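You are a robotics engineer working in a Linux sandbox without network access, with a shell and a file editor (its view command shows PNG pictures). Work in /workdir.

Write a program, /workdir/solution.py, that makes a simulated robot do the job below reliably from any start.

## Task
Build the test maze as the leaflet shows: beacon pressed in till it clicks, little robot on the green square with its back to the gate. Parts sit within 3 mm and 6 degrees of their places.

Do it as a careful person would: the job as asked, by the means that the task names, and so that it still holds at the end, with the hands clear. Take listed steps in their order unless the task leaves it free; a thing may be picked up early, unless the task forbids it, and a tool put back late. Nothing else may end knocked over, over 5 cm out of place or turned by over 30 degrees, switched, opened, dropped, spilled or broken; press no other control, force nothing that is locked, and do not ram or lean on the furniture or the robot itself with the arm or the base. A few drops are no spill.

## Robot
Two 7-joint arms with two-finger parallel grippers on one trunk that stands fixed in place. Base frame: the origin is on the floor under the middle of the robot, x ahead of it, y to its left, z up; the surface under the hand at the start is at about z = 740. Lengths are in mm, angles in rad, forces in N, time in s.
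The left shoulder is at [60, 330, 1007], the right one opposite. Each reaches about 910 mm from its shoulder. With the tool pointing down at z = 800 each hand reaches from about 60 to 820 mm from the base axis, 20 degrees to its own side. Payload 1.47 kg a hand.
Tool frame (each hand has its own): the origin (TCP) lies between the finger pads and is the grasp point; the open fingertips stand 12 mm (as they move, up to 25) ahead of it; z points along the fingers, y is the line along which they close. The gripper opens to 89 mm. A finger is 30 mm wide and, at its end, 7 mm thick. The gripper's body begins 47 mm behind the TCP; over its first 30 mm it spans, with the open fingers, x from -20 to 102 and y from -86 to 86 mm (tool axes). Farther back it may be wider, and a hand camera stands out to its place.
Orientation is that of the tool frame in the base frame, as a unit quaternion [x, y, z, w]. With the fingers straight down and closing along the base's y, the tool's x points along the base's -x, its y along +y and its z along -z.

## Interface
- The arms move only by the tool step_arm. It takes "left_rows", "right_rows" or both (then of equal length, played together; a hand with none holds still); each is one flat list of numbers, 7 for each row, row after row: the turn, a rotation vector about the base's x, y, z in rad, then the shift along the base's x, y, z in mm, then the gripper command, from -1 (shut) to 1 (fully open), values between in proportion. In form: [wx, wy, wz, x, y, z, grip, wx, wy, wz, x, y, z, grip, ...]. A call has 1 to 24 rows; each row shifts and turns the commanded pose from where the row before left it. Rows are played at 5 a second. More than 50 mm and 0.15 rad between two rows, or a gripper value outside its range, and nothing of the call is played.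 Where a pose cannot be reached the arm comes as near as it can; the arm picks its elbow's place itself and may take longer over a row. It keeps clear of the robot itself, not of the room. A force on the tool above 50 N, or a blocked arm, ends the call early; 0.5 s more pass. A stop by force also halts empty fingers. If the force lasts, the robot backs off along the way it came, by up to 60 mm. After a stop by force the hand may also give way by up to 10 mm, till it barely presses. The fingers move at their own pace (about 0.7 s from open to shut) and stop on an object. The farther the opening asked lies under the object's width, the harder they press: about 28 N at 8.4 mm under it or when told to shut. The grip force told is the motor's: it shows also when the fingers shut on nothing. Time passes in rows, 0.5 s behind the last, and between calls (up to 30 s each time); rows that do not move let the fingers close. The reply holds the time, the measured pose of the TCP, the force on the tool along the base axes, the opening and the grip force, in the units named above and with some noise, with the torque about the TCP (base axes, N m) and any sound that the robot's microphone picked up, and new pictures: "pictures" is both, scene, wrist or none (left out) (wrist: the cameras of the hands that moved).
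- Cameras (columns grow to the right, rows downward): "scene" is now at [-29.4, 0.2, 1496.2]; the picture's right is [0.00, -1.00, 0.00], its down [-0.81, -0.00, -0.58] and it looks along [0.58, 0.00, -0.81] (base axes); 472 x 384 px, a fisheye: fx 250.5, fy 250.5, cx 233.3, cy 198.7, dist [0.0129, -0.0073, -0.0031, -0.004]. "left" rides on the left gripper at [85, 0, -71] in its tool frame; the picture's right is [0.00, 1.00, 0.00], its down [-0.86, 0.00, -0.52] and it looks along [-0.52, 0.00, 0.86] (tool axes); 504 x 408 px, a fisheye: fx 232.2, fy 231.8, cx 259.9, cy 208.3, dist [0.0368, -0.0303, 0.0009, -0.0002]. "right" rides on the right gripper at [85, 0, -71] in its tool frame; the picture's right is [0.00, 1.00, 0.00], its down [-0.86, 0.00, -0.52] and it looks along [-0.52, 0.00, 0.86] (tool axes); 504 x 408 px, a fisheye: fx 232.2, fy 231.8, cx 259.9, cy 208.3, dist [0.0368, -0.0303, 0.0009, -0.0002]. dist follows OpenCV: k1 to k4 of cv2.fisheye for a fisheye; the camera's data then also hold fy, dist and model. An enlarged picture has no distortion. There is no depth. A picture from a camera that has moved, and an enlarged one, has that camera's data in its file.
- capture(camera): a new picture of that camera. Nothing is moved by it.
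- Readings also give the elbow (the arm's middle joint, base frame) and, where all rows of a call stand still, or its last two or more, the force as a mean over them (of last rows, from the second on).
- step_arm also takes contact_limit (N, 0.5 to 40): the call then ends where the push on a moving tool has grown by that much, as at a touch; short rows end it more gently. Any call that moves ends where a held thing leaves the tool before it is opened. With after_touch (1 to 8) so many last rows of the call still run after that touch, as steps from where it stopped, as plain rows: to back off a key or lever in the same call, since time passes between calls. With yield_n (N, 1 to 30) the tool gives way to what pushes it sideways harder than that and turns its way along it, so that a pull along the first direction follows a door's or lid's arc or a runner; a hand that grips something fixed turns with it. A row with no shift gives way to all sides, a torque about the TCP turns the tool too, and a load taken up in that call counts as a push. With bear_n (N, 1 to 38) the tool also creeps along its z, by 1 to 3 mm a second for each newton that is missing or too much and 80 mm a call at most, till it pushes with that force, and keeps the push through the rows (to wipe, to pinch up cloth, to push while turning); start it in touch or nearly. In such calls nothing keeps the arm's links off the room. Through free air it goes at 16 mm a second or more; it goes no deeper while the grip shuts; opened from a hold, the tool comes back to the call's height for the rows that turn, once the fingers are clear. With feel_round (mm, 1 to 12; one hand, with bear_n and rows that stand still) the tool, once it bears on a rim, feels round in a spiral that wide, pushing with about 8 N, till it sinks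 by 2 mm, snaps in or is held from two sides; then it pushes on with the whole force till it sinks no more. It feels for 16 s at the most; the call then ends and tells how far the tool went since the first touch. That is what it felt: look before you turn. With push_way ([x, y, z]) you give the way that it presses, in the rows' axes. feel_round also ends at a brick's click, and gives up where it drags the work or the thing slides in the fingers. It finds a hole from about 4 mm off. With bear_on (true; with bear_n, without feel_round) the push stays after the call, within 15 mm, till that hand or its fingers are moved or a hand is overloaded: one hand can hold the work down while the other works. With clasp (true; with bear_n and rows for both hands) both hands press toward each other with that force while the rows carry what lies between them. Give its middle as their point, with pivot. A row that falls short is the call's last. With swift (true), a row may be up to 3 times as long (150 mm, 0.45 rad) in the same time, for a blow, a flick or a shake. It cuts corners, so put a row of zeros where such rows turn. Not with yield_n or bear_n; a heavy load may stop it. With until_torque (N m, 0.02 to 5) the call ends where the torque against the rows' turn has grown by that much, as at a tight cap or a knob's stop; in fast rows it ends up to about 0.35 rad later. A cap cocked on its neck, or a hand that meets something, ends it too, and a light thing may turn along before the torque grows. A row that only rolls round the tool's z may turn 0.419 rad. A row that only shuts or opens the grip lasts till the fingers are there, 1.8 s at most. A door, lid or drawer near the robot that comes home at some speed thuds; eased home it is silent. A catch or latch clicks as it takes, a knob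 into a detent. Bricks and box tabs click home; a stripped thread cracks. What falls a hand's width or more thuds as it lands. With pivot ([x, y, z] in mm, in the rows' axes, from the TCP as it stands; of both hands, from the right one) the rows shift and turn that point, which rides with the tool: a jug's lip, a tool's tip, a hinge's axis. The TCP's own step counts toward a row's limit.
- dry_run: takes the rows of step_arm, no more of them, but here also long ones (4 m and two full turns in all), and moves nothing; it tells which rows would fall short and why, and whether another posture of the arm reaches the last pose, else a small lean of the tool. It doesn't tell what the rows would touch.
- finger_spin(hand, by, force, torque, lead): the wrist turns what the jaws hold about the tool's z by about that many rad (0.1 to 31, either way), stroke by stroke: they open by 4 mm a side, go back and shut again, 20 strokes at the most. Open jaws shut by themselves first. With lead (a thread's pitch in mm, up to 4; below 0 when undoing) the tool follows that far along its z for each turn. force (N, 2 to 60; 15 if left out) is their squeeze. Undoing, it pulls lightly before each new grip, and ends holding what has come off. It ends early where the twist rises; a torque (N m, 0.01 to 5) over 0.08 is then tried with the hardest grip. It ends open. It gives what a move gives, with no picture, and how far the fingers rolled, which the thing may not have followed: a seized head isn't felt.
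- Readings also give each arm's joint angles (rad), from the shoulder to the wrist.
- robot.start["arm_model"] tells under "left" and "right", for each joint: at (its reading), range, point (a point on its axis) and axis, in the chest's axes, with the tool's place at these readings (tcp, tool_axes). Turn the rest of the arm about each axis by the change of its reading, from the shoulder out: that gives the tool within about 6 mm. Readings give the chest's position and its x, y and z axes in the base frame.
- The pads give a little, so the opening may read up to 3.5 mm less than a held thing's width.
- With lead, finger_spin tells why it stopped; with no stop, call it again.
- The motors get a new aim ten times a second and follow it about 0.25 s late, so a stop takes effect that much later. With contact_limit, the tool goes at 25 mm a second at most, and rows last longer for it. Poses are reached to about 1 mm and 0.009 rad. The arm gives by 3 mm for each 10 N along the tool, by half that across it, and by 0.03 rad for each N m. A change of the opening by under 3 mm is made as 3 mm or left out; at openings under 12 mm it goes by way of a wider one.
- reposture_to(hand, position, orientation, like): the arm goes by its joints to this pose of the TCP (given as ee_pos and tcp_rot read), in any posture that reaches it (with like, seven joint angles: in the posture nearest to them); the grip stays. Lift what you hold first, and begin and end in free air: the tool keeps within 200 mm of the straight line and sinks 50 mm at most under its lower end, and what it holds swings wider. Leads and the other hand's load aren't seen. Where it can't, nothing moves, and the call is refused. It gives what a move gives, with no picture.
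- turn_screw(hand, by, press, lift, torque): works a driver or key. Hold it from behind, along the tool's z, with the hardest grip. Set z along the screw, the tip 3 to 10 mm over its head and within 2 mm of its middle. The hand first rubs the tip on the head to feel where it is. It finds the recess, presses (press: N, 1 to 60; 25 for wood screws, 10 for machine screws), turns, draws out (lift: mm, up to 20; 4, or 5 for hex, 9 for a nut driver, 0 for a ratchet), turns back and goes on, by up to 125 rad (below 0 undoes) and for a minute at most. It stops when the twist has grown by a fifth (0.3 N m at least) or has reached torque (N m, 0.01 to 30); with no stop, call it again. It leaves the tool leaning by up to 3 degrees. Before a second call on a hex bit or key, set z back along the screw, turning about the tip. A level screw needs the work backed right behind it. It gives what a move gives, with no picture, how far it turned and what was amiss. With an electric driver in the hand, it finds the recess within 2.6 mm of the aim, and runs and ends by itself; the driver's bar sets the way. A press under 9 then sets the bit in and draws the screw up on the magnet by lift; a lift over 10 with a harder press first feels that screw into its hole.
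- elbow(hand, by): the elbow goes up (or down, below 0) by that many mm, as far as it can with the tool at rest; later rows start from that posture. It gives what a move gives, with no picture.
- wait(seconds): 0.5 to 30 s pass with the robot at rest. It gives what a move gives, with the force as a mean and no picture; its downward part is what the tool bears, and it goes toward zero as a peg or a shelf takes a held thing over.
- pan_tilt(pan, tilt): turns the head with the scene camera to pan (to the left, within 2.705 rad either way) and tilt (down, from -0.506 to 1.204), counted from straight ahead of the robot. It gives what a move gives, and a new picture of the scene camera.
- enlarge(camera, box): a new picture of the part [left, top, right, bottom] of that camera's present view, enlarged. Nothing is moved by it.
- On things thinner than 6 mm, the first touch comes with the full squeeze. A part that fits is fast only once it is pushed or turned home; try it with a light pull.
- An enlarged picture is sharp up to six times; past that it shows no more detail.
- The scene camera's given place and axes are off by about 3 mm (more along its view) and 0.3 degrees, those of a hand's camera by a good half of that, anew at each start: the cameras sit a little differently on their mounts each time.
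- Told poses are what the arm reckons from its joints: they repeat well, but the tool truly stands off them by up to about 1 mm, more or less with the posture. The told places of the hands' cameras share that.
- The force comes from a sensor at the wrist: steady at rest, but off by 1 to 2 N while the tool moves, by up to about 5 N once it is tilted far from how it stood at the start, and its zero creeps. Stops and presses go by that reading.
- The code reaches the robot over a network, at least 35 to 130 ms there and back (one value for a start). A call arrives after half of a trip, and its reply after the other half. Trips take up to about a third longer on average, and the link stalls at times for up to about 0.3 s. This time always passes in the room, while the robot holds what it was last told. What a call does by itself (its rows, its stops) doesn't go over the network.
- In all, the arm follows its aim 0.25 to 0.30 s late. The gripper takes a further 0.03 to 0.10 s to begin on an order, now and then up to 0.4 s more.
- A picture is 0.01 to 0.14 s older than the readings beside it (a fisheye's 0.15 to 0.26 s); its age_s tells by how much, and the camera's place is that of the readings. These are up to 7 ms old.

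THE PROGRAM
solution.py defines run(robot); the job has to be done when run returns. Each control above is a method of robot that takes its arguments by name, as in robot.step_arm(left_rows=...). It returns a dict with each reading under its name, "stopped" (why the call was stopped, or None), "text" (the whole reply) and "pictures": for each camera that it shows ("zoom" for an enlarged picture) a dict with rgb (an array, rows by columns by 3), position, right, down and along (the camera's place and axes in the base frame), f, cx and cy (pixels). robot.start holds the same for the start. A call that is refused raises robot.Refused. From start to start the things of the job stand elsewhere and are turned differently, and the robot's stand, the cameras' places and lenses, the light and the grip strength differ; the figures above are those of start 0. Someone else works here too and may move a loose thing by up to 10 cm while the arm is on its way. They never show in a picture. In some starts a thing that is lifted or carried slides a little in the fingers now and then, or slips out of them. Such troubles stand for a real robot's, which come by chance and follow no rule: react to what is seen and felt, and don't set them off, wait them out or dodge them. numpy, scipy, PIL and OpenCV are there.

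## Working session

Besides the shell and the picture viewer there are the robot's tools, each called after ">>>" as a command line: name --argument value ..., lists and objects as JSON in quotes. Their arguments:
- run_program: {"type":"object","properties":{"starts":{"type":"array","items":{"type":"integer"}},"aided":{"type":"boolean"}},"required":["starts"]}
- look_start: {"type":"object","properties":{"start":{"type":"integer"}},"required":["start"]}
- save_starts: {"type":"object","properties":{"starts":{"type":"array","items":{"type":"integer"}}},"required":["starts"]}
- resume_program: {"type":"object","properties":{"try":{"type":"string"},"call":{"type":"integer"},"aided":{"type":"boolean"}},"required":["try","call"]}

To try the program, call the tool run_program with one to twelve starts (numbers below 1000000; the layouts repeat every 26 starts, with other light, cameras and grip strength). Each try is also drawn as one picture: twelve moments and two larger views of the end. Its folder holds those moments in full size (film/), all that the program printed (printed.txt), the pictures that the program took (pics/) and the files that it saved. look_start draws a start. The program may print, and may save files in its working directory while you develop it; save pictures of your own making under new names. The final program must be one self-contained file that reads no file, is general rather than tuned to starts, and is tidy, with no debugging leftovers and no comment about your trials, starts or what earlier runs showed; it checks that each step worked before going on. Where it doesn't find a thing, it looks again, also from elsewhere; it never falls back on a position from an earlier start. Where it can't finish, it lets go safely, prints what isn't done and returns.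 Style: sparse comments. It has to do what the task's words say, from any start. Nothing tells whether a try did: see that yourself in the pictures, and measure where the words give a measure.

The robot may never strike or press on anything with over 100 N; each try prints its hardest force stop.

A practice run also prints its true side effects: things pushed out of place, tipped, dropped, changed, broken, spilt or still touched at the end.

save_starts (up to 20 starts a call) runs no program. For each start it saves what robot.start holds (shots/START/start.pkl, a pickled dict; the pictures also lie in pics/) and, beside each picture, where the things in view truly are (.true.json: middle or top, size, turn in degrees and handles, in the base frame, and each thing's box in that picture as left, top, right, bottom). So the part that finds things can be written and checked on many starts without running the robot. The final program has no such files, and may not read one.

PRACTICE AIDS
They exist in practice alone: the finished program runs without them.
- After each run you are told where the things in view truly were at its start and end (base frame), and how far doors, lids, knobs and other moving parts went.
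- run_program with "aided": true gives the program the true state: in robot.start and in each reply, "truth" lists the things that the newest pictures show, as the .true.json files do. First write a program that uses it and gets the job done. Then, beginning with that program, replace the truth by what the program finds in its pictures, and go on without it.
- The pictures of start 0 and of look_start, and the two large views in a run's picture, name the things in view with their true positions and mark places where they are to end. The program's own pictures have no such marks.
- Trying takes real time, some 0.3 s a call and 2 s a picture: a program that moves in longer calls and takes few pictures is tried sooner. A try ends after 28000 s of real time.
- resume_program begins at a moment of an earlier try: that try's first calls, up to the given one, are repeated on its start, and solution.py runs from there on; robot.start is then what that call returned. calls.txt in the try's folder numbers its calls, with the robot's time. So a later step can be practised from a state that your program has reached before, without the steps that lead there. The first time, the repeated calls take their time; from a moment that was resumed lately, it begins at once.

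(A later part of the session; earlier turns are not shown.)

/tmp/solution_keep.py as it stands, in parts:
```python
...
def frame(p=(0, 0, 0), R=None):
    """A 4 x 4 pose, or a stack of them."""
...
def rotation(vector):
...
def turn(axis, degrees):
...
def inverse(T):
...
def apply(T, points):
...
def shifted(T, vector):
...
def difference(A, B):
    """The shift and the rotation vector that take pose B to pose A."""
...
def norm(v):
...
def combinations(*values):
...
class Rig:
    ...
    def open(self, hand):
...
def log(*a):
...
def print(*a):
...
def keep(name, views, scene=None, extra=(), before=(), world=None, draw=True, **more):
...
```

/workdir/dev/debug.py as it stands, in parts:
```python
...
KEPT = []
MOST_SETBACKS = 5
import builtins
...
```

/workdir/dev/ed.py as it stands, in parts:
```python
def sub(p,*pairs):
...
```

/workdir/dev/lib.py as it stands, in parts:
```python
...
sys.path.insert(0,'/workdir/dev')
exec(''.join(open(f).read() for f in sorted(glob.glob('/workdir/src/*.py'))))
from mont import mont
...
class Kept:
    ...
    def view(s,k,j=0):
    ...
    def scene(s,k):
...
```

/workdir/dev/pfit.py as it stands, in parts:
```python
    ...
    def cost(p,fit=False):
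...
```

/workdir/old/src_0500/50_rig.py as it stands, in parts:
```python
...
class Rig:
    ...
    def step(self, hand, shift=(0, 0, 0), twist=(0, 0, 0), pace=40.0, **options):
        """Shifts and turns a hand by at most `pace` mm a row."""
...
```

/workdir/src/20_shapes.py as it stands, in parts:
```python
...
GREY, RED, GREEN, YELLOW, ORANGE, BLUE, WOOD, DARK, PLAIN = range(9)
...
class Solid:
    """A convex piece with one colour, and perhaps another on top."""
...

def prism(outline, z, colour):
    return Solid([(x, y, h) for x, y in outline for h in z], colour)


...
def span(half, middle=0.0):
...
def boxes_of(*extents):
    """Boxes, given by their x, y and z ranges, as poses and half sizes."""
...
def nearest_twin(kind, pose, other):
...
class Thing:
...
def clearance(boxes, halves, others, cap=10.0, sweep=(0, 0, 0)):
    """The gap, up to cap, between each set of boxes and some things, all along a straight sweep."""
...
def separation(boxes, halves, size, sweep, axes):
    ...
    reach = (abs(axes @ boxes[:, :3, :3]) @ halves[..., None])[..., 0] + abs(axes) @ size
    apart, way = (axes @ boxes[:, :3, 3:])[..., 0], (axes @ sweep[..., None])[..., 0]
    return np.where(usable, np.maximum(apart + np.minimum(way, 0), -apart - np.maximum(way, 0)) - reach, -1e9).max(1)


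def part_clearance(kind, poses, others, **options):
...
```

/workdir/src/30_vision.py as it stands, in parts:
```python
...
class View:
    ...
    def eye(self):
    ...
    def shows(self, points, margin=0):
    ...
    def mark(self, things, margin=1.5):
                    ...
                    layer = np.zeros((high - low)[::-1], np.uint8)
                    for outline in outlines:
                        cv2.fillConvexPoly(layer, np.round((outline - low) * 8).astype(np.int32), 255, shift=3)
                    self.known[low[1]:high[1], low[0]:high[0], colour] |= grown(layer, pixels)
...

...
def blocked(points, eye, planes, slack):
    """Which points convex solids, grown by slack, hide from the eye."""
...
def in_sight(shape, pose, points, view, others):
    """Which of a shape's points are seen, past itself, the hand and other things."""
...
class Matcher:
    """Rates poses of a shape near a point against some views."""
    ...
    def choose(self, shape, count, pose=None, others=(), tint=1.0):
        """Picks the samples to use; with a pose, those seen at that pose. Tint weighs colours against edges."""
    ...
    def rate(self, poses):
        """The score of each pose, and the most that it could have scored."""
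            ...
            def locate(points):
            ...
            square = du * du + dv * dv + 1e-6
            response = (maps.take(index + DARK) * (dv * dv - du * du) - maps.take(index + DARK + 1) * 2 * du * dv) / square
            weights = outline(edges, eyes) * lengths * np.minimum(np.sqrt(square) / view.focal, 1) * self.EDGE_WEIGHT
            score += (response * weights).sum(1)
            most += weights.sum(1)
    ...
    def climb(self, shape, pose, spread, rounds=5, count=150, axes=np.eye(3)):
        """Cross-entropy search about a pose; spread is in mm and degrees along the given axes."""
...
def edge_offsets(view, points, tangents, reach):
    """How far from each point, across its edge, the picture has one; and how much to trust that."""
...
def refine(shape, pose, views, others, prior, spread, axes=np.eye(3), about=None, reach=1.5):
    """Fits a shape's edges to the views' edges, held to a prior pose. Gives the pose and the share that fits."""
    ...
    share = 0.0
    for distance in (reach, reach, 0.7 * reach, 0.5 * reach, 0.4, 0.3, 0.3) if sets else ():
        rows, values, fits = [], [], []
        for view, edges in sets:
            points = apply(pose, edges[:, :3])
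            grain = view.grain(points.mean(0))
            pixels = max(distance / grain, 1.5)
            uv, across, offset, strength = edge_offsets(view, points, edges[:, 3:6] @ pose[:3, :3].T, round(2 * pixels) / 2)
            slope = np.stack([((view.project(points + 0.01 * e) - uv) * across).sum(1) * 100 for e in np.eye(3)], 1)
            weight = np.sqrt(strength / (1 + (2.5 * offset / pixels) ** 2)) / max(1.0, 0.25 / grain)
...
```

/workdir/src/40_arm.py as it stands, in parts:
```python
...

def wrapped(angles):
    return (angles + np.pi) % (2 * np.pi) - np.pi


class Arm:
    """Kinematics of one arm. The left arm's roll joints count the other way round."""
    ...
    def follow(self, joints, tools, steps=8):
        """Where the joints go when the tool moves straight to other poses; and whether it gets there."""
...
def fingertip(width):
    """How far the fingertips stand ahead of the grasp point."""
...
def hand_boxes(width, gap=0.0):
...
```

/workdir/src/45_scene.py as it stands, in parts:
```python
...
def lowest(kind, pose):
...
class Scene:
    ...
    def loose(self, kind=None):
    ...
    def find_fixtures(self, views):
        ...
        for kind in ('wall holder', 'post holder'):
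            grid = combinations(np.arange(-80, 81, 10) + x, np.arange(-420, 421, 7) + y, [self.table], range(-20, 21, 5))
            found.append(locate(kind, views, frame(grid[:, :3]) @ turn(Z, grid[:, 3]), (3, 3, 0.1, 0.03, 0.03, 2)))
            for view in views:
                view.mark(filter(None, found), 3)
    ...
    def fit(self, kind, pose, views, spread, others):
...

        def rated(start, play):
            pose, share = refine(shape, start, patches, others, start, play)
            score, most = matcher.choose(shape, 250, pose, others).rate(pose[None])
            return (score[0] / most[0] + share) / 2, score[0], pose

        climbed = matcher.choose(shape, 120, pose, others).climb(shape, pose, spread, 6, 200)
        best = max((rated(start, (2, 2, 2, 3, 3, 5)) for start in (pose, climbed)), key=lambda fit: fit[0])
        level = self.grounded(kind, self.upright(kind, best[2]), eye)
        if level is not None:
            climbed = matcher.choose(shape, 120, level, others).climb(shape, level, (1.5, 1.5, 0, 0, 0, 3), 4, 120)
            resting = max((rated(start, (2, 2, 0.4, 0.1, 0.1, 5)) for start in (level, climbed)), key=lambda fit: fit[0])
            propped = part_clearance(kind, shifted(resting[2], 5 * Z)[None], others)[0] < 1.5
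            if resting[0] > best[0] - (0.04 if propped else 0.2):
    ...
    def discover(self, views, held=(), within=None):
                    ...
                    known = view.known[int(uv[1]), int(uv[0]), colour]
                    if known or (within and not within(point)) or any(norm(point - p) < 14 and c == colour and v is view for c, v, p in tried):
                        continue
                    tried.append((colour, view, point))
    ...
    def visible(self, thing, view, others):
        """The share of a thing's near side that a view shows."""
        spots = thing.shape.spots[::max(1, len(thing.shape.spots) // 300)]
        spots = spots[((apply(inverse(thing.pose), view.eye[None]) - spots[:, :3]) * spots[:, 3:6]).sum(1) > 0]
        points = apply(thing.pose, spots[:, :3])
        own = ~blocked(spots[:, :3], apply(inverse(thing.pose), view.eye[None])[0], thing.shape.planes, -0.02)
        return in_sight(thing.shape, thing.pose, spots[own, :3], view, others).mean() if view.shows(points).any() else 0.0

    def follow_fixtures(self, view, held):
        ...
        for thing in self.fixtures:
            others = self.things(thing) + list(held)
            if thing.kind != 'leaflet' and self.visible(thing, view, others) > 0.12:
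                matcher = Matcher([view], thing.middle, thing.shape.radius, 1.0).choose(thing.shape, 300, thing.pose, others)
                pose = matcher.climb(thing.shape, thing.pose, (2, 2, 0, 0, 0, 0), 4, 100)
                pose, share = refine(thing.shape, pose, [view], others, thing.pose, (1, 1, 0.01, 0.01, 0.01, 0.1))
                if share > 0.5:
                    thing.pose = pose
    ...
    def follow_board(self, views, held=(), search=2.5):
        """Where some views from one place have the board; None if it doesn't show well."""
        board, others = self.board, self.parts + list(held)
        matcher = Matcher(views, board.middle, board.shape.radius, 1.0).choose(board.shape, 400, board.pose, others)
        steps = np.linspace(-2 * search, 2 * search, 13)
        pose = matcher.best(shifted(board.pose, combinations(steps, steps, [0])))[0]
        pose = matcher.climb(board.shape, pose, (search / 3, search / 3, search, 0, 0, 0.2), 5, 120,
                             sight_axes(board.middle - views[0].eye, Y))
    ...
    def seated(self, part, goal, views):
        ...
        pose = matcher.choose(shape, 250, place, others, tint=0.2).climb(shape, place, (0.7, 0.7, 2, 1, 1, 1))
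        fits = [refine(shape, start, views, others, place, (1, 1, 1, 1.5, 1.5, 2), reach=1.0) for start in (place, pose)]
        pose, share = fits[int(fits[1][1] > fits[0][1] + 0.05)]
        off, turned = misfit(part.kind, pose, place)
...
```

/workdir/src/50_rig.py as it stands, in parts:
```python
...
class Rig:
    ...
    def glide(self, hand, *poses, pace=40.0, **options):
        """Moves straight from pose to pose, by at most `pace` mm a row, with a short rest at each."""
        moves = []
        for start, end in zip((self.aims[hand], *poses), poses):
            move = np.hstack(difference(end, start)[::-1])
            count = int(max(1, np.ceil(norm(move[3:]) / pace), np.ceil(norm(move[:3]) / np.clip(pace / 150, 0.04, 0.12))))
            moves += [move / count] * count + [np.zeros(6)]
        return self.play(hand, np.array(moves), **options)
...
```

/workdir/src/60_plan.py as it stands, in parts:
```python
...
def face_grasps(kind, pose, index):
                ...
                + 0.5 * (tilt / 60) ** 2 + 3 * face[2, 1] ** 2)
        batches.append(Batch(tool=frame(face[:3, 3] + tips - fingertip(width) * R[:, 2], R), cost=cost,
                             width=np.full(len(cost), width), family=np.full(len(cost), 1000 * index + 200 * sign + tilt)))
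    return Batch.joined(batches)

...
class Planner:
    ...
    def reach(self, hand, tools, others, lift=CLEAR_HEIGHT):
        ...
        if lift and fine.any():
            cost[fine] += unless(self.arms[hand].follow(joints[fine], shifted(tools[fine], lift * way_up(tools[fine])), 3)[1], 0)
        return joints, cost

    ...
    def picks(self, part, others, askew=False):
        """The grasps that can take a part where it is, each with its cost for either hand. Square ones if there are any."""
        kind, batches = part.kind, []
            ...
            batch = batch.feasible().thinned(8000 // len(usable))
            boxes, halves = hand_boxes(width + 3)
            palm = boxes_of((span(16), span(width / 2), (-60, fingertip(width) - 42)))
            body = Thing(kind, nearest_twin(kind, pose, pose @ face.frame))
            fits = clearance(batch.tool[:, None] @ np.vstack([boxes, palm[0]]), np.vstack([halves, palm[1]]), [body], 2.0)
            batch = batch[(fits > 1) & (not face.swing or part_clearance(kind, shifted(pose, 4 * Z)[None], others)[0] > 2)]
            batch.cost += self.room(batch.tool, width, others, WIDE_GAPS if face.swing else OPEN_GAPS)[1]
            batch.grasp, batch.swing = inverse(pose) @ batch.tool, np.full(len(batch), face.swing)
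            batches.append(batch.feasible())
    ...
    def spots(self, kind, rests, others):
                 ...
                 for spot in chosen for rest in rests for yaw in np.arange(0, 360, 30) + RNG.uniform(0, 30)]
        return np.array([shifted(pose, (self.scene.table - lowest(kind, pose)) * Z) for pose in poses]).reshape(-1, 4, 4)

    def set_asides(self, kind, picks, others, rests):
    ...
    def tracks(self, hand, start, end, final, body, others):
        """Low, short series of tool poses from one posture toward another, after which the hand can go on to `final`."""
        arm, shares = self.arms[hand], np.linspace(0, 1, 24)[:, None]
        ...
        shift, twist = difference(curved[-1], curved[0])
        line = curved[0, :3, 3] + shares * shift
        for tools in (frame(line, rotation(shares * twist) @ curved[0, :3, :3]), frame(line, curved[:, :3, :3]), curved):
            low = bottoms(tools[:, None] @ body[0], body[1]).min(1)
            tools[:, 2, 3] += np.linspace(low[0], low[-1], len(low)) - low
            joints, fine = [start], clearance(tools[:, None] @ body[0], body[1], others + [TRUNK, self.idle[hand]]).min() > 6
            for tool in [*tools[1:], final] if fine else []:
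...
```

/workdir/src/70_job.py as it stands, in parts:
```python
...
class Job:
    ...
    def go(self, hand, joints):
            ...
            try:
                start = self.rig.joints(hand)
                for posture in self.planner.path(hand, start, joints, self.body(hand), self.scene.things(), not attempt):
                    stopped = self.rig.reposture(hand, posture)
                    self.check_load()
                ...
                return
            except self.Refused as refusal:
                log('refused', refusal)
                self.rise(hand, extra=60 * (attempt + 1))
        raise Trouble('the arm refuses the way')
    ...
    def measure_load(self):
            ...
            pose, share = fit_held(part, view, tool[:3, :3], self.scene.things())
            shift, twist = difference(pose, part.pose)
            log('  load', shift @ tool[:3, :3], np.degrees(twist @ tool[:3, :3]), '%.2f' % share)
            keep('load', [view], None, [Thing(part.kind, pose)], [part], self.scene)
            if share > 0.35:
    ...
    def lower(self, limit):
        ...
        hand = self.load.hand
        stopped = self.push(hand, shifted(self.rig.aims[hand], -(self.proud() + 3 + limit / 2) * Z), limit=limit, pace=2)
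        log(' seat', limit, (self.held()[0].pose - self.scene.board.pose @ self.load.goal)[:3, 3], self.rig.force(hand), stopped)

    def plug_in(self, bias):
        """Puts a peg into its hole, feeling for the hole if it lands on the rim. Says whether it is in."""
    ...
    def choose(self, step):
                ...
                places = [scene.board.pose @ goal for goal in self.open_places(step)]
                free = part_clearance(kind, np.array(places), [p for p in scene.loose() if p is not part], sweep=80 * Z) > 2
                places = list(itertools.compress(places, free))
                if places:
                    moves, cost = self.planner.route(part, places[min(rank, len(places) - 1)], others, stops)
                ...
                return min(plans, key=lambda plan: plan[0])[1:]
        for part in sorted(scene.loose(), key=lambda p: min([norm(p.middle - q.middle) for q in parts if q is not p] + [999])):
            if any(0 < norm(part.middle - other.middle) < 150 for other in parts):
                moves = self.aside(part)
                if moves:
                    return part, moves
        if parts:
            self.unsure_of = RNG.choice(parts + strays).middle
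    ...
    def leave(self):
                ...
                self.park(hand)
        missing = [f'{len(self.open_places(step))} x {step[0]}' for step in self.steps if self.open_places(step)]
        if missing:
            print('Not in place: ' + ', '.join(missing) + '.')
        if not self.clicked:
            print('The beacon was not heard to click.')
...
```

```bash
cd /workdir && grep -n -B22 -A40 'grasp of' runs/037_start108/debug.txt | grep -v '  fits\|  board\|^[0-9]*- placed' | cut -c1-170; grep -B12 -A6 'refuses' runs/03[1-7]*/debug.txt | grep -v '  fits\|  board' | cut -c1-330
```

```text
133-   [k047 aim c179]
134- aim [  0.66   0.7  -52.69] [ 0.07 -0.15  0.18]
135-  descend False [ 0.06  0.15 -0.12]
137-  load [-0.   -0.02  0.01] [ 0.05 -0.01  0.09] 0.82
138-   [k048 load c183]
140-   [k049 aim c183]
141- aim [-0.24 -0.11  0.23] [-0.08 -0.07  0.05]
142- seat 9 [0.46 0.2  1.33] [ 0.  -0.1  0.3] True
143-  release 5.0 26.2
145-   [k050 placed c190]
147-MOVE post at [582, 173, 747] 90 [('left', 16, 0, 2.1), ('left', 16, 0, 2.5)] 289.4
148-   [k052 inspect c194]
149-  seen [ 0.14  0.21 -0.01] [ 0.  -0.  -0.2] 0.85
150-  descend False [ 0.07  0.22 -0.3 ]
151-   [k054 inspect c197]
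152-  seen [-0.45  0.43  0.3 ] [ 0.    0.   -0.21] 0.81
153-  descend False [ 0.06 -0.22 -0.31]
154-  grip 5.8 [-0.7 -0.1  0.6]
155:!! The grasp of the post at [581, 174, 747] failed.
162-   [k055 review c209]
163-MOVE post at [581, 174, 747] 90 [('left', 16, 0, 1.9), ('left', 16, 0, 3.1)] 320.9
164-   [k057 inspect c212]
165-MOVE post at [521, 170, 750] 95 [('left', 16, 0, 1.7), ('left', 16, 0, 2.7)] 330.7
166-   [k059 inspect c215]
167-MOVE post at [523, 170, 747] 90 [('left', 16, 0, 1.6), ('left', 16, 0, 2.6)] 340.4
168-   [k061 inspect c218]
169-  seen [ 0.09 -0.03  0.04] [ 0.   -0.   -0.48] 0.80
170-  descend False [-0.14 -0.05  0.26]
171-   [k063 inspect c221]
172-  seen [-0.23 -0.    0.26] [-0.   -0.   -0.43] 0.75
173-  descend False [0.08 0.12 0.33]
174-  grip 16.0 [-0.3 -0.4  0.8]
175-  carried None 0.3879899482097603 [ 0.04  0.   -0.04 -0.    0.   -0.   -0.01]
176-   [k065 inspect c229]
178-  load [-0.01  0.01 -0.04] [0.03 0.22 0.01] 0.87
179-   [k066 load c230]
180-  descend False [0.06 0.22 0.05]
182-  load [ 0.02  0.02 -0.  ] [ 0.06 -0.   -0.04] 0.90
183-   [k067 load c232]
184-  descend True [ 0.16 -0.04  4.85]
185-  release 5.0 25.9
186-   [k069 inspect c238]
187-MOVE post at [500, 425, 747] 90 [('left', 16, 0, 2.6)] 379.6
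188-   [k071 inspect c242]
189-  seen [ 1.05  0.15 -0.07] [-0.   -0.01  0.05] 0.89
190-  descend False [0.12 0.01 0.28]
191-   [k073 inspect c245]
192-  seen [0.26 0.5  0.33] [-0.   -0.   -0.06] 0.88
193-  descend False [ 0.57 -0.1  -0.21]
194-  grip 16.0 [-0.4 -0.1  0.5]
195-  carried None 0.49568688619206397 [-0.36  0.11  0.42  0.03 -0.39 -0.1   0.25]
runs/031_start80/debug.txt-   [k146 inspect c456]
runs/031_start80/debug.txt-  seen [ 0.51 -0.65  0.28] [ 0.01 -0.02 -0.13] 0.80
runs/031_start80/debug.txt-  descend False [-0.12 -0.41  0.39]
runs/031_start80/debug.txt-   [k148 inspect c459]
runs/031_start80/debug.txt-  seen [ 0.23 -0.35  0.62] [ 0.   -0.03 -0.22] 0.92
runs/031_start80/debug.txt-  descend False [ 0.39 -0.06  0.06]
runs/031_start80/debug.txt-  grip 74.0 [ 0.2 -0.3  0.6]
runs/031_start80/debug.txt-  by joints
runs/031_start80/debug.txt-refused it found no way there; nothing moved
runs/031_start80/debug.txt-refused it found no way there; nothing moved
runs/031_start80/debug.txt-refused it found no way there; nothing moved
runs/031_start80/debug.txt-refused it found no way there; nothing moved
runs/031_start80/debug.txt:!! The arm refuses the way.
runs/031_start80/debug.txt-  carried None 0.8242445811955976 [-0.68  0.07  0.75 -0.01 -0.22  0.04  0.19]
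runs/031_start80/debug.txt-   [k150 inspect c476]
runs/031_start80/debug.txt-  load [ 0.04 -0.    0.37] [-0.25  0.31  0.02] 0.86
runs/031_start80/debug.txt-   [k151 load c477]
runs/031_start80/debug.txt-  descend False [-0.26  0.18 -0.28]
```

```bash
cd /workdir && cat dev/mk.sh; python3 -c "import pyflakes" ; python3 -c "import pycodestyle"; cat > dev/final.py <<'EOF'
"""Builds the tidy solution from src: drops the log and keep lines, and lints what is left."""
import ast,glob,re,sys,collections,builtins
parts=[open(f).read().strip('\n') for f in sorted(glob.glob('/workdir/src/*.py'))]
text='\n\n\n'.join(parts)+'\n'
text=''.join(l for l in text.splitlines(True) if not re.match(r'\s*(log|keep)\(',l))
tree=ast.parse(text)
assert 'log(' not in text.replace('np.log(','') and 'keep(' not in text
uses=collections.Counter(n.id for n in ast.walk(tree) if isinstance(n,ast.Name) and isinstance(n.ctx,ast.Load))
uses+=collections.Counter(n.attr for n in ast.walk(tree) if isinstance(n,ast.Attribute) and isinstance(n.ctx,ast.Load))
top=set()
for n in ast.walk(tree):
    if isinstance(n,(ast.FunctionDef,ast.ClassDef)) and not uses[n.name] and not n.name.startswith('__') and n.name!='run': print('unused def',n.name)
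    if isinstance(n,ast.Attribute) and isinstance(n.ctx,ast.Store) and not uses[n.attr]: print('unused attr',n.attr)
for n in tree.body:
    if isinstance(n,(ast.FunctionDef,ast.ClassDef)): top.add(n.name)
    if isinstance(n,ast.Assign):
        for t in ast.walk(n):
            if isinstance(t,ast.Name) and isinstance(t.ctx,ast.Store) and t in [x for g in n.targets for x in ast.walk(g)]:
                top.add(t.id)
                if not uses[t.id]: print('unused name',t.id)
for f in ast.walk(tree):
    if isinstance(f,ast.FunctionDef):
        stores={n.id for n in ast.walk(f) if isinstance(n,ast.Name) and isinstance(n.ctx,ast.Store)}|{a.arg for a in f.args.args}|{h.name for h in ast.walk(f) if isinstance(h,ast.ExceptHandler) and h.name}
        loads={n.id for n in ast.walk(f) if isinstance(n,ast.Name) and isinstance(n.ctx,ast.Load)}
        for s in stores-loads-{'_','self'}: print('unused local',f.name,s)
        for s in stores&(top|set(dir(builtins)))-{'_'}: print('shadows',f.name,s)
for i,l in enumerate(text.split('\n'),1):
    if len(l)>120: print('long',i,len(l),l.strip()[:70])
open(sys.argv[1] if len(sys.argv)>1 else '/workdir/dev/tidy.py','w').write(text)
print(len(text.split('\n')),'lines')
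EOF
python3 dev/final.py
```

```text
#!/bin/sh
cd /workdir && cat src/*.py dev/debug.py $1 dev/wrap.py > solution.py && python3 -m pyflakes solution.py 2>/dev/null | head; python3 -c "import ast;ast.parse(open('/workdir/solution.py').read())"
unused def wrapped
shadows prism outline
shadows separation apart
shadows refine distance
shadows mark outline
unused local go refusal
unused local measure_load twist
unused local measure_load shift
unused local lower stopped
long 693 123 response = (maps.take(index + DARK) * (dv * dv - du * du) - maps.take(
long 756 124 uv, across, offset, strength = edge_offsets(view, points, edges[:, 3:6
long 1032 121 grid = combinations(np.arange(-80, 81, 10) + x, np.arange(-420, 421, 7
long 1115 121 resting = max((rated(start, (2, 2, 0.4, 0.1, 0.1, 5)) for start in (le
long 1209 143 if known or (within and not within(point)) or any(norm(point - p) < 14
long 1226 122 return in_sight(thing.shape, thing.pose, spots[own, :3], view, others)
long 1233 125 matcher = Matcher([view], thing.middle, thing.shape.radius, 1.0).choos
long 1248 123 fits = [refine(board.shape, start, views, others, start, (3, 3, 3, 0.3
long 1257 121 fits = [refine(shape, start, views, others, place, (1, 1, 1, 1.5, 1.5,
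long 1430 122 count = int(max(1, np.ceil(norm(move[3:]) / pace), np.ceil(norm(move[:
long 1565 123 width=np.full(len(cost), width), family=np.full(len(cost), 1000 * inde
long 1608 129 cost[fine] += unless(self.arms[hand].follow(joints[fine], shifted(tool
long 1631 124 """The grasps that can take a part where it is, each with its cost for
long 1644 122 fits = clearance(batch.tool[:, None] @ np.vstack([boxes, palm[0]]), np
long 1645 123 batch = batch[(fits > 1) & (not face.swing or part_clearance(kind, shi
long 1702 121 return np.array([shifted(pose, (self.scene.table - lowest(kind, pose))
long 1755 121 """Low, short series of tool poses from one posture toward another, af
long 1760 121 for tools in (frame(line, rotation(shares * twist) @ curved[0, :3, :3]
long 1763 125 joints, fine = [start], clearance(tools[:, None] @ body[0], body[1], o
long 1866 121 for posture in self.planner.path(hand, start, joints, self.body(hand),
long 2235 121 stopped = self.push(hand, shifted(self.rig.aims[hand], -(self.proud() 
long 2365 124 free = part_clearance(kind, np.array(places), [p for p in scene.loose(
long 2376 127 for part in sorted(scene.loose(), key=lambda p: min([norm(p.middle - q
2466 linesTraceback (most recent call last):
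  File "<string>", line 1, in <module>
    import pyflakes
ModuleNotFoundError: No module named 'pyflakes'
Traceback (most recent call last):
  File "<string>", line 1, in <module>
    import pycodestyle
ModuleNotFoundError: No module named 'pycodestyle'
```

```bash
cd /workdir && cp -r src old/src_0800 && python3 - <<'EOF'
exec(open('/workdir/dev/ed.py').read())
sub('20_shapes.py',
("""def prism(outline, z, colour):
    return Solid([(x, y, h) for x, y in outline for h in z], colour)""","""def prism(corners, z, colour):
    return Solid([(x, y, h) for x, y in corners for h in z], colour)"""),
("""    apart, way = (axes @ boxes[:, :3, 3:])[..., 0], (axes @ sweep[..., None])[..., 0]
    return np.where(usable, np.maximum(apart + np.minimum(way, 0), -apart - np.maximum(way, 0)) - reach, -1e9).max(1)""",
"""    offset, way = (axes @ boxes[:, :3, 3:])[..., 0], (axes @ sweep[..., None])[..., 0]
    gaps = np.maximum(offset + np.minimum(way, 0), -offset - np.maximum(way, 0)) - reach
    return np.where(usable, gaps, -1e9).max(1)"""))
sub('30_vision.py',
("""                    for outline in outlines:
                        cv2.fillConvexPoly(layer, np.round((outline - low) * 8)""","""                    for corners in outlines:
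                        cv2.fillConvexPoly(layer, np.round((corners - low) * 8)"""),
("""            response = (maps.take(index + DARK) * (dv * dv - du * du) - maps.take(index + DARK + 1) * 2 * du * dv) / square
""","""            response = maps.take(index + DARK) * (dv * dv - du * du) - maps.take(index + DARK + 1) * 2 * du * dv
"""),
("score += (response * weights).sum(1)","score += (response / square * weights).sum(1)"),
("    for distance in (reach, reach,","    for search in (reach, reach,"),
("""            points = apply(pose, edges[:, :3])
            grain = view.grain(points.mean(0))
            pixels = max(distance / grain, 1.5)
            uv, across, offset, strength = edge_offsets(view, points, edges[:, 3:6] @ pose[:3, :3].T, round(2 * pixels) / 2)
""","""            points, tangents = apply(pose, edges[:, :3]), edges[:, 3:6] @ pose[:3, :3].T
            grain = view.grain(points.mean(0))
            pixels = max(search / grain, 1.5)
            uv, across, offset, strength = edge_offsets(view, points, tangents, round(2 * pixels) / 2)
"""))
sub('40_arm.py',("""def wrapped(angles):
    return (angles + np.pi) % (2 * np.pi) - np.pi


""",""))
sub('45_scene.py',
("""            grid = combinations(np.arange(-80, 81, 10) + x, np.arange(-420, 421, 7) + y, [self.table], range(-20, 21, 5))
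            found.append(locate(kind, views, frame(grid[:, :3]) @ turn(Z, grid[:, 3]), (3, 3, 0.1, 0.03, 0.03, 2)))
""","""            grid = combinations(range(-80, 81, 10), range(-420, 421, 7), [0], range(-20, 21, 5))
            poses = frame(grid[:, :3] + (x, y, self.table)) @ turn(Z, grid[:, 3])
            found.append(locate(kind, views, poses, (3, 3, 0.1, 0.03, 0.03, 2)))
"""),
("""        def rated(start, play):
            pose, share = refine(shape, start, patches, others, start, play)
            score, most = matcher.choose(shape, 250, pose, others).rate(pose[None])
            return (score[0] / most[0] + share) / 2, score[0], pose

        climbed = matcher.choose(shape, 120, pose, others).climb(shape, pose, spread, 6, 200)
        best = max((rated(start, (2, 2, 2, 3, 3, 5)) for start in (pose, climbed)), key=lambda fit: fit[0])
""","""        def best_from(starts, play):
            fits = []
            for start in starts:
                fitted, share = refine(shape, start, patches, others, start, play)
                score, most = matcher.choose(shape, 250, fitted, others).rate(fitted[None])
                fits.append(((score[0] / most[0] + share) / 2, score[0], fitted))
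            return max(fits, key=lambda fit: fit[0])

        climbed = matcher.choose(shape, 120, pose, others).climb(shape, pose, spread, 6, 200)
        best = best_from((pose, climbed), (2, 2, 2, 3, 3, 5))
"""),
("""            resting = max((rated(start, (2, 2, 0.4, 0.1, 0.1, 5)) for start in (level, climbed)), key=lambda fit: fit[0])
""","""            resting = best_from((level, climbed), (2, 2, 0.4, 0.1, 0.1, 5))
"""),
("""                    if known or (within and not within(point)) or any(norm(point - p) < 14 and c == colour and v is view for c, v, p in tried):
""","""                    again = any(norm(point - p) < 14 and c == colour and v is view for c, v, p in tried)
                    if known or again or (within and not within(point)):
"""),
("""        spots = thing.shape.spots[::max(1, len(thing.shape.spots) // 300)]
        spots = spots[((apply(inverse(thing.pose), view.eye[None]) - spots[:, :3]) * spots[:, 3:6]).sum(1) > 0]
        points = apply(thing.pose, spots[:, :3])
        own = ~blocked(spots[:, :3], apply(inverse(thing.pose), view.eye[None])[0], thing.shape.planes, -0.02)
        return in_sight(thing.shape, thing.pose, spots[own, :3], view, others).mean() if view.shows(points).any() else 0.0
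""","""        shape, eye = thing.shape, apply(inverse(thing.pose), view.eye[None])[0]
        spots = shape.spots[::max(1, len(shape.spots) // 300)]
        points = spots[((eye - spots[:, :3]) * spots[:, 3:6]).sum(1) > 0, :3]
        if not view.shows(apply(thing.pose, points)).any():
            return 0.0
        return in_sight(shape, thing.pose, points[~blocked(points, eye, shape.planes, -0.02)], view, others).mean()
"""),
("""            others = self.things(thing) + list(held)
            if thing.kind != 'leaflet' and self.visible(thing, view, others) > 0.12:
                matcher = Matcher([view], thing.middle, thing.shape.radius, 1.0).choose(thing.shape, 300, thing.pose, others)
                pose = matcher.climb(thing.shape, thing.pose, (2, 2, 0, 0, 0, 0), 4, 100)
                pose, share = refine(thing.shape, pose, [view], others, thing.pose, (1, 1, 0.01, 0.01, 0.01, 0.1))
""","""            shape, others = thing.shape, self.things(thing) + list(held)
            if thing.kind != 'leaflet' and self.visible(thing, view, others) > 0.12:
                matcher = Matcher([view], thing.middle, shape.radius, 1.0).choose(shape, 300, thing.pose, others)
                pose = matcher.climb(shape, thing.pose, (2, 2, 0, 0, 0, 0), 4, 100)
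                pose, share = refine(shape, pose, [view], others, thing.pose, (1, 1, 0.01, 0.01, 0.01, 0.1))
"""),
("""        board, others = self.board, self.parts + list(held)
        matcher = Matcher(views, board.middle, board.shape.radius, 1.0).choose(board.shape, 400, board.pose, others)
""","""        board, shape, others = self.board, self.board.shape, self.parts + list(held)
        matcher = Matcher(views, board.middle, shape.radius, 1.0).choose(shape, 400, board.pose, others)
"""),
("pose = matcher.climb(board.shape, pose, (search / 3","pose = matcher.climb(shape, pose, (search / 3"),
("fits = [refine(board.shape, start, views,","fits = [refine(shape, start, views,"),
("""        fits = [refine(shape, start, views, others, place, (1, 1, 1, 1.5, 1.5, 2), reach=1.0) for start in (place, pose)]
""","""        play = (1, 1, 1, 1.5, 1.5, 2)
        fits = [refine(shape, start, views, others, place, play, reach=1.0) for start in (place, pose)]
"""))
sub('50_rig.py',
("""        moves = []
        for start, end in zip((self.aims[hand], *poses), poses):
            move = np.hstack(difference(end, start)[::-1])
            count = int(max(1, np.ceil(norm(move[3:]) / pace), np.ceil(norm(move[:3]) / np.clip(pace / 150, 0.04, 0.12))))
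""","""        moves, turn_pace = [], np.clip(pace / 150, 0.04, 0.12)
        for start, end in zip((self.aims[hand], *poses), poses):
            move = np.hstack(difference(end, start)[::-1])
            count = int(max(1, np.ceil(norm(move[3:]) / pace), np.ceil(norm(move[:3]) / turn_pace)))
"""))
sub('60_plan.py',
("""        batches.append(Batch(tool=frame(face[:3, 3] + tips - fingertip(width) * R[:, 2], R), cost=cost,
                             width=np.full(len(cost), width), family=np.full(len(cost), 1000 * index + 200 * sign + tilt)))
""","""        tools, family = frame(face[:3, 3] + tips - fingertip(width) * R[:, 2], R), 1000 * index + 200 * sign + tilt
        batches.append(Batch(tool=tools, cost=cost, width=np.full(len(cost), width), family=np.full(len(cost), family)))
"""),
("""            cost[fine] += unless(self.arms[hand].follow(joints[fine], shifted(tools[fine], lift * way_up(tools[fine])), 3)[1], 0)
""","""            lifted = shifted(tools[fine], lift * way_up(tools[fine]))
            cost[fine] += unless(self.arms[hand].follow(joints[fine], lifted, 3)[1], 0)
"""),
('''"""The grasps that can take a part where it is, each with its cost for either hand. Square ones if there are any."""''',
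 '''"""The grasps that can take a part where it is, with their costs; square ones if there are any."""'''),
("""            boxes, halves = hand_boxes(width + 3)
            palm = boxes_of((span(16), span(width / 2), (-60, fingertip(width) - 42)))
            body = Thing(kind, nearest_twin(kind, pose, pose @ face.frame))
            fits = clearance(batch.tool[:, None] @ np.vstack([boxes, palm[0]]), np.vstack([halves, palm[1]]), [body], 2.0)
            batch = batch[(fits > 1) & (not face.swing or part_clearance(kind, shifted(pose, 4 * Z)[None], others)[0] > 2)]
""","""            palm = boxes_of((span(16), span(width / 2), (-60, fingertip(width) - 42)))
            boxes, halves = map(np.concatenate, zip(hand_boxes(width + 3), palm))
            body = Thing(kind, nearest_twin(kind, pose, pose @ face.frame))
            can_swing = not face.swing or part_clearance(kind, shifted(pose, 4 * Z)[None], others)[0] > 2
            batch = batch[(clearance(batch.tool[:, None] @ boxes, halves, [body], 2.0) > 1) & can_swing]
"""),
("""        return np.array([shifted(pose, (self.scene.table - lowest(kind, pose)) * Z) for pose in poses]).reshape(-1, 4, 4)
""","""        poses = [shifted(pose, (self.scene.table - lowest(kind, pose)) * Z) for pose in poses]
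        return np.array(poses).reshape(-1, 4, 4)
"""),
('''"""Low, short series of tool poses from one posture toward another, after which the hand can go on to `final`."""''',
 '''"""Low, short series of tool poses from one posture toward another, from which `final` can be reached."""'''),
("""        line = curved[0, :3, 3] + shares * shift
        for tools in (frame(line, rotation(shares * twist) @ curved[0, :3, :3]), frame(line, curved[:, :3, :3]), curved):
""","""        line, turning = curved[0, :3, 3] + shares * shift, rotation(shares * twist) @ curved[0, :3, :3]
        obstacles = others + [TRUNK, self.idle[hand]]
        for tools in (frame(line, turning), frame(line, curved[:, :3, :3]), curved):
"""),
("body[1], others + [TRUNK, self.idle[hand]]).min() > 6","body[1], obstacles).min() > 6"))
sub('70_job.py',
("""                start = self.rig.joints(hand)
                for posture in self.planner.path(hand, start, joints, self.body(hand), self.scene.things(), not attempt):
""","""                start, others = self.rig.joints(hand), self.scene.things()
                for posture in self.planner.path(hand, start, joints, self.body(hand), others, not attempt):
"""),
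("""            except self.Refused as refusal:
                log('refused', refusal)
""","""            except self.Refused:
                log('refused')
"""),
("""            shift, twist = difference(pose, part.pose)
            log('  load', shift @ tool[:3, :3], np.degrees(twist @ tool[:3, :3]), '%.2f' % share)
""","""            log('  load', difference(pose, part.pose)[0] @ tool[:3, :3], np.degrees(difference(pose, part.pose)[1] @ tool[:3, :3]), '%.2f' % share)
"""),
("""        stopped = self.push(hand, shifted(self.rig.aims[hand], -(self.proud() + 3 + limit / 2) * Z), limit=limit, pace=2)
""","""        self.push(hand, shifted(self.rig.aims[hand], -(self.proud() + 3 + limit / 2) * Z), limit=limit, pace=2)
"""),
("self.rig.force(hand), stopped)\n\n    def plug_in","self.rig.force(hand))\n\n    def plug_in"),
("""                free = part_clearance(kind, np.array(places), [p for p in scene.loose() if p is not part], sweep=80 * Z) > 2
                places = list(itertools.compress(places, free))
""","""                gaps = part_clearance(kind, np.array(places), [p for p in scene.loose() if p in others], sweep=80 * Z)
                places = list(itertools.compress(places, gaps > 2))
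"""),
("""        for part in sorted(scene.loose(), key=lambda p: min([norm(p.middle - q.middle) for q in parts if q is not p] + [999])):
            if any(0 < norm(part.middle - other.middle) < 150 for other in parts):
                moves = self.aside(part)
                if moves:
                    return part, moves
""","""        # Nothing can be brought as things lie, so a neighbour is moved out of the way.
        nearness = {p: min((norm(p.middle - q.middle) for q in parts if q is not p), default=np.inf)
                    for p in scene.loose()}
        for part in sorted(nearness, key=nearness.get):
            moves = self.aside(part) if nearness[part] < 150 else []
            if moves:
                return part, moves
"""),
("""        missing = [f'{len(self.open_places(step))} x {step[0]}' for step in self.steps if self.open_places(step)]
        if missing:
            print('Not in place: ' + ', '.join(missing) + '.')
""","""        missing = collections.Counter(step[0] for step in self.steps for _ in self.open_places(step))
        if missing:
            print('Not in place: ' + ', '.join(f'{count} x {kind}' for kind, count in missing.items()) + '.')
"""))
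EOF
python3 dev/final.py; export OMP_NUM_THREADS=1; cat dev/detect.py | head -40
```

```text
2474 lines
exec(open('/workdir/dev/lib.py').read())
for s in map(int,sys.argv[1:]):
    ms,B=stored(s); t=time.time()
    sc=Scene(Thing('board',B)); sc.find_edges(ms[0]); sc.find_fixtures(ms); t1=time.time()-t
    sc.discover(ms)
    print(s,'t %.1f %.1f'%(t1,time.time()-t),sc.limits[1],[(f.kind[:4],*(f.pose[:2,3]-B[:2,3]).round().tolist(),round(float(heading(f.pose)),1)) for f in sc.fixtures[1:]])
    left=list(sc.parts); errs=[]
    for tr in truth_of(s):
        kind,c,yaw,tilt=truthpose(tr)
        if kind not in PARTS: continue
        near=[p for p in left if p.kind==kind and norm(p.middle-c)<15]
        if not near: print('   MISSING',kind,c,yaw,tilt); continue
        p=min(near,key=lambda p:norm(p.middle-c)); left.remove(p)
        e=p.middle-c; dl=lean(p.pose)-tilt
        errs.append(e)
        if norm(e)>3 or abs(dl)>3 or p.quality<.5: print('   off',kind,c,e.round(1),'lean',lean(p.pose).round(1),tilt,'q %.2f'%p.quality)
    for p in left: print('   EXTRA',p,lean(p.pose).round(),'q %.2f'%p.quality)
    pickle.dump([(t.kind,t.pose) for t in sc.things()],open(f'/workdir/dev/scene{s}.pkl','wb'))
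    if len(sys.argv)==2:
        cv2.imwrite('/workdir/pics/a.png',draw(ms[0],sc.things()))
        cv2.imwrite('/workdir/pics/b.png',np.hstack([draw(m,sc.things()) for m in ms[1:]]))
```

```bash
cd /workdir && export OMP_NUM_THREADS=1 && (python3 -u dev/detect.py 0 1 2 3 4 5 6 > /tmp/d1.txt 2>&1 & python3 -u dev/detect.py 7 8 9 10 11 12 > /tmp/d2.txt 2>&1; wait); cat /tmp/d1.txt /tmp/d2.txt | cut -c1-140; sed -i 's/^MOST_SETBACKS = 5/MOST_SETBACKS = 8/' dev/debug.py; sh dev/mk.sh
```

```text
0 t 2.1 12.5 [-638  619] [('leaf', 191.0, 120.0, -3.1), ('wall', -1.0, -301.0, 0.1), ('post', -16.0, 300.0, -0.0)]
1 t 1.9 13.5 [-628  634] [('leaf', 176.0, 26.0, 3.2), ('wall', -1.0, -299.0, 0.1), ('post', -16.0, 300.0, 0.0)]
2 t 1.9 15.0 [-641  630] [('leaf', 192.0, 58.0, -0.5), ('wall', -2.0, -301.0, -0.1), ('post', -16.0, 300.0, 0.0)]
3 t 1.7 11.5 [-592  633] [('leaf', 174.0, 30.0, -1.7), ('wall', -2.0, -301.0, 0.0), ('post', -16.0, 300.0, -0.0)]
4 t 1.9 13.8 [-633  589] [('leaf', 196.0, -0.0, 0.1), ('wall', -1.0, -300.0, 0.3), ('post', -16.0, 300.0, 0.0)]
   off post [778. 123. 763.] [-1.1 -0.   0. ] lean 0.0 0 q 0.47
   EXTRA beacon at [777, 50, 752] 90.0 q 0.70
5 t 1.8 13.3 [-636  637] [('leaf', 196.0, 16.0, 1.8), ('wall', -1.0, -301.0, 0.0), ('post', -16.0, 300.0, -0.0)]
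6 t 1.7 11.8 [-538  640] [('leaf', 178.0, 45.0, -1.1), ('wall', -1.0, -300.0, 0.1), ('post', -16.0, 300.0, -0.0)]
7 t 2.1 15.1 [-588  648] [('leaf', 198.0, 69.0, -0.1), ('wall', -1.0, -300.0, 0.0), ('post', -16.0, 300.0, -0.0)]
8 t 1.9 11.3 [-636  633] [('leaf', 196.0, -0.0, 0.0), ('wall', -1.0, -300.0, 0.1), ('post', -16.0, 300.0, -0.0)]
9 t 2.0 13.3 [-634  592] [('leaf', 170.0, 43.0, -0.3), ('wall', -2.0, -300.0, 0.0), ('post', -16.0, 300.0, -0.0)]
10 t 1.8 12.6 [-629  638] [('leaf', 199.0, 3.0, 1.2), ('wall', -2.0, -301.0, -0.0), ('post', -16.0, 300.0, -0.0)]
   off post [623. 206. 766.] [-1.6  0.4 -2.9] lean 0.8 0 q 0.71
11 t 1.8 14.1 [-638  540] [('leaf', 190.0, -22.0, 3.5), ('wall', -1.0, -300.0, -0.0), ('post', -16.0, 300.0, 0.0)]
12 t 1.9 12.4 [-592  627] [('leaf', 192.0, 46.0, -2.3), ('wall', -1.0, -301.0, 0.1), ('post', -16.0, 300.0, -0.0)]
```

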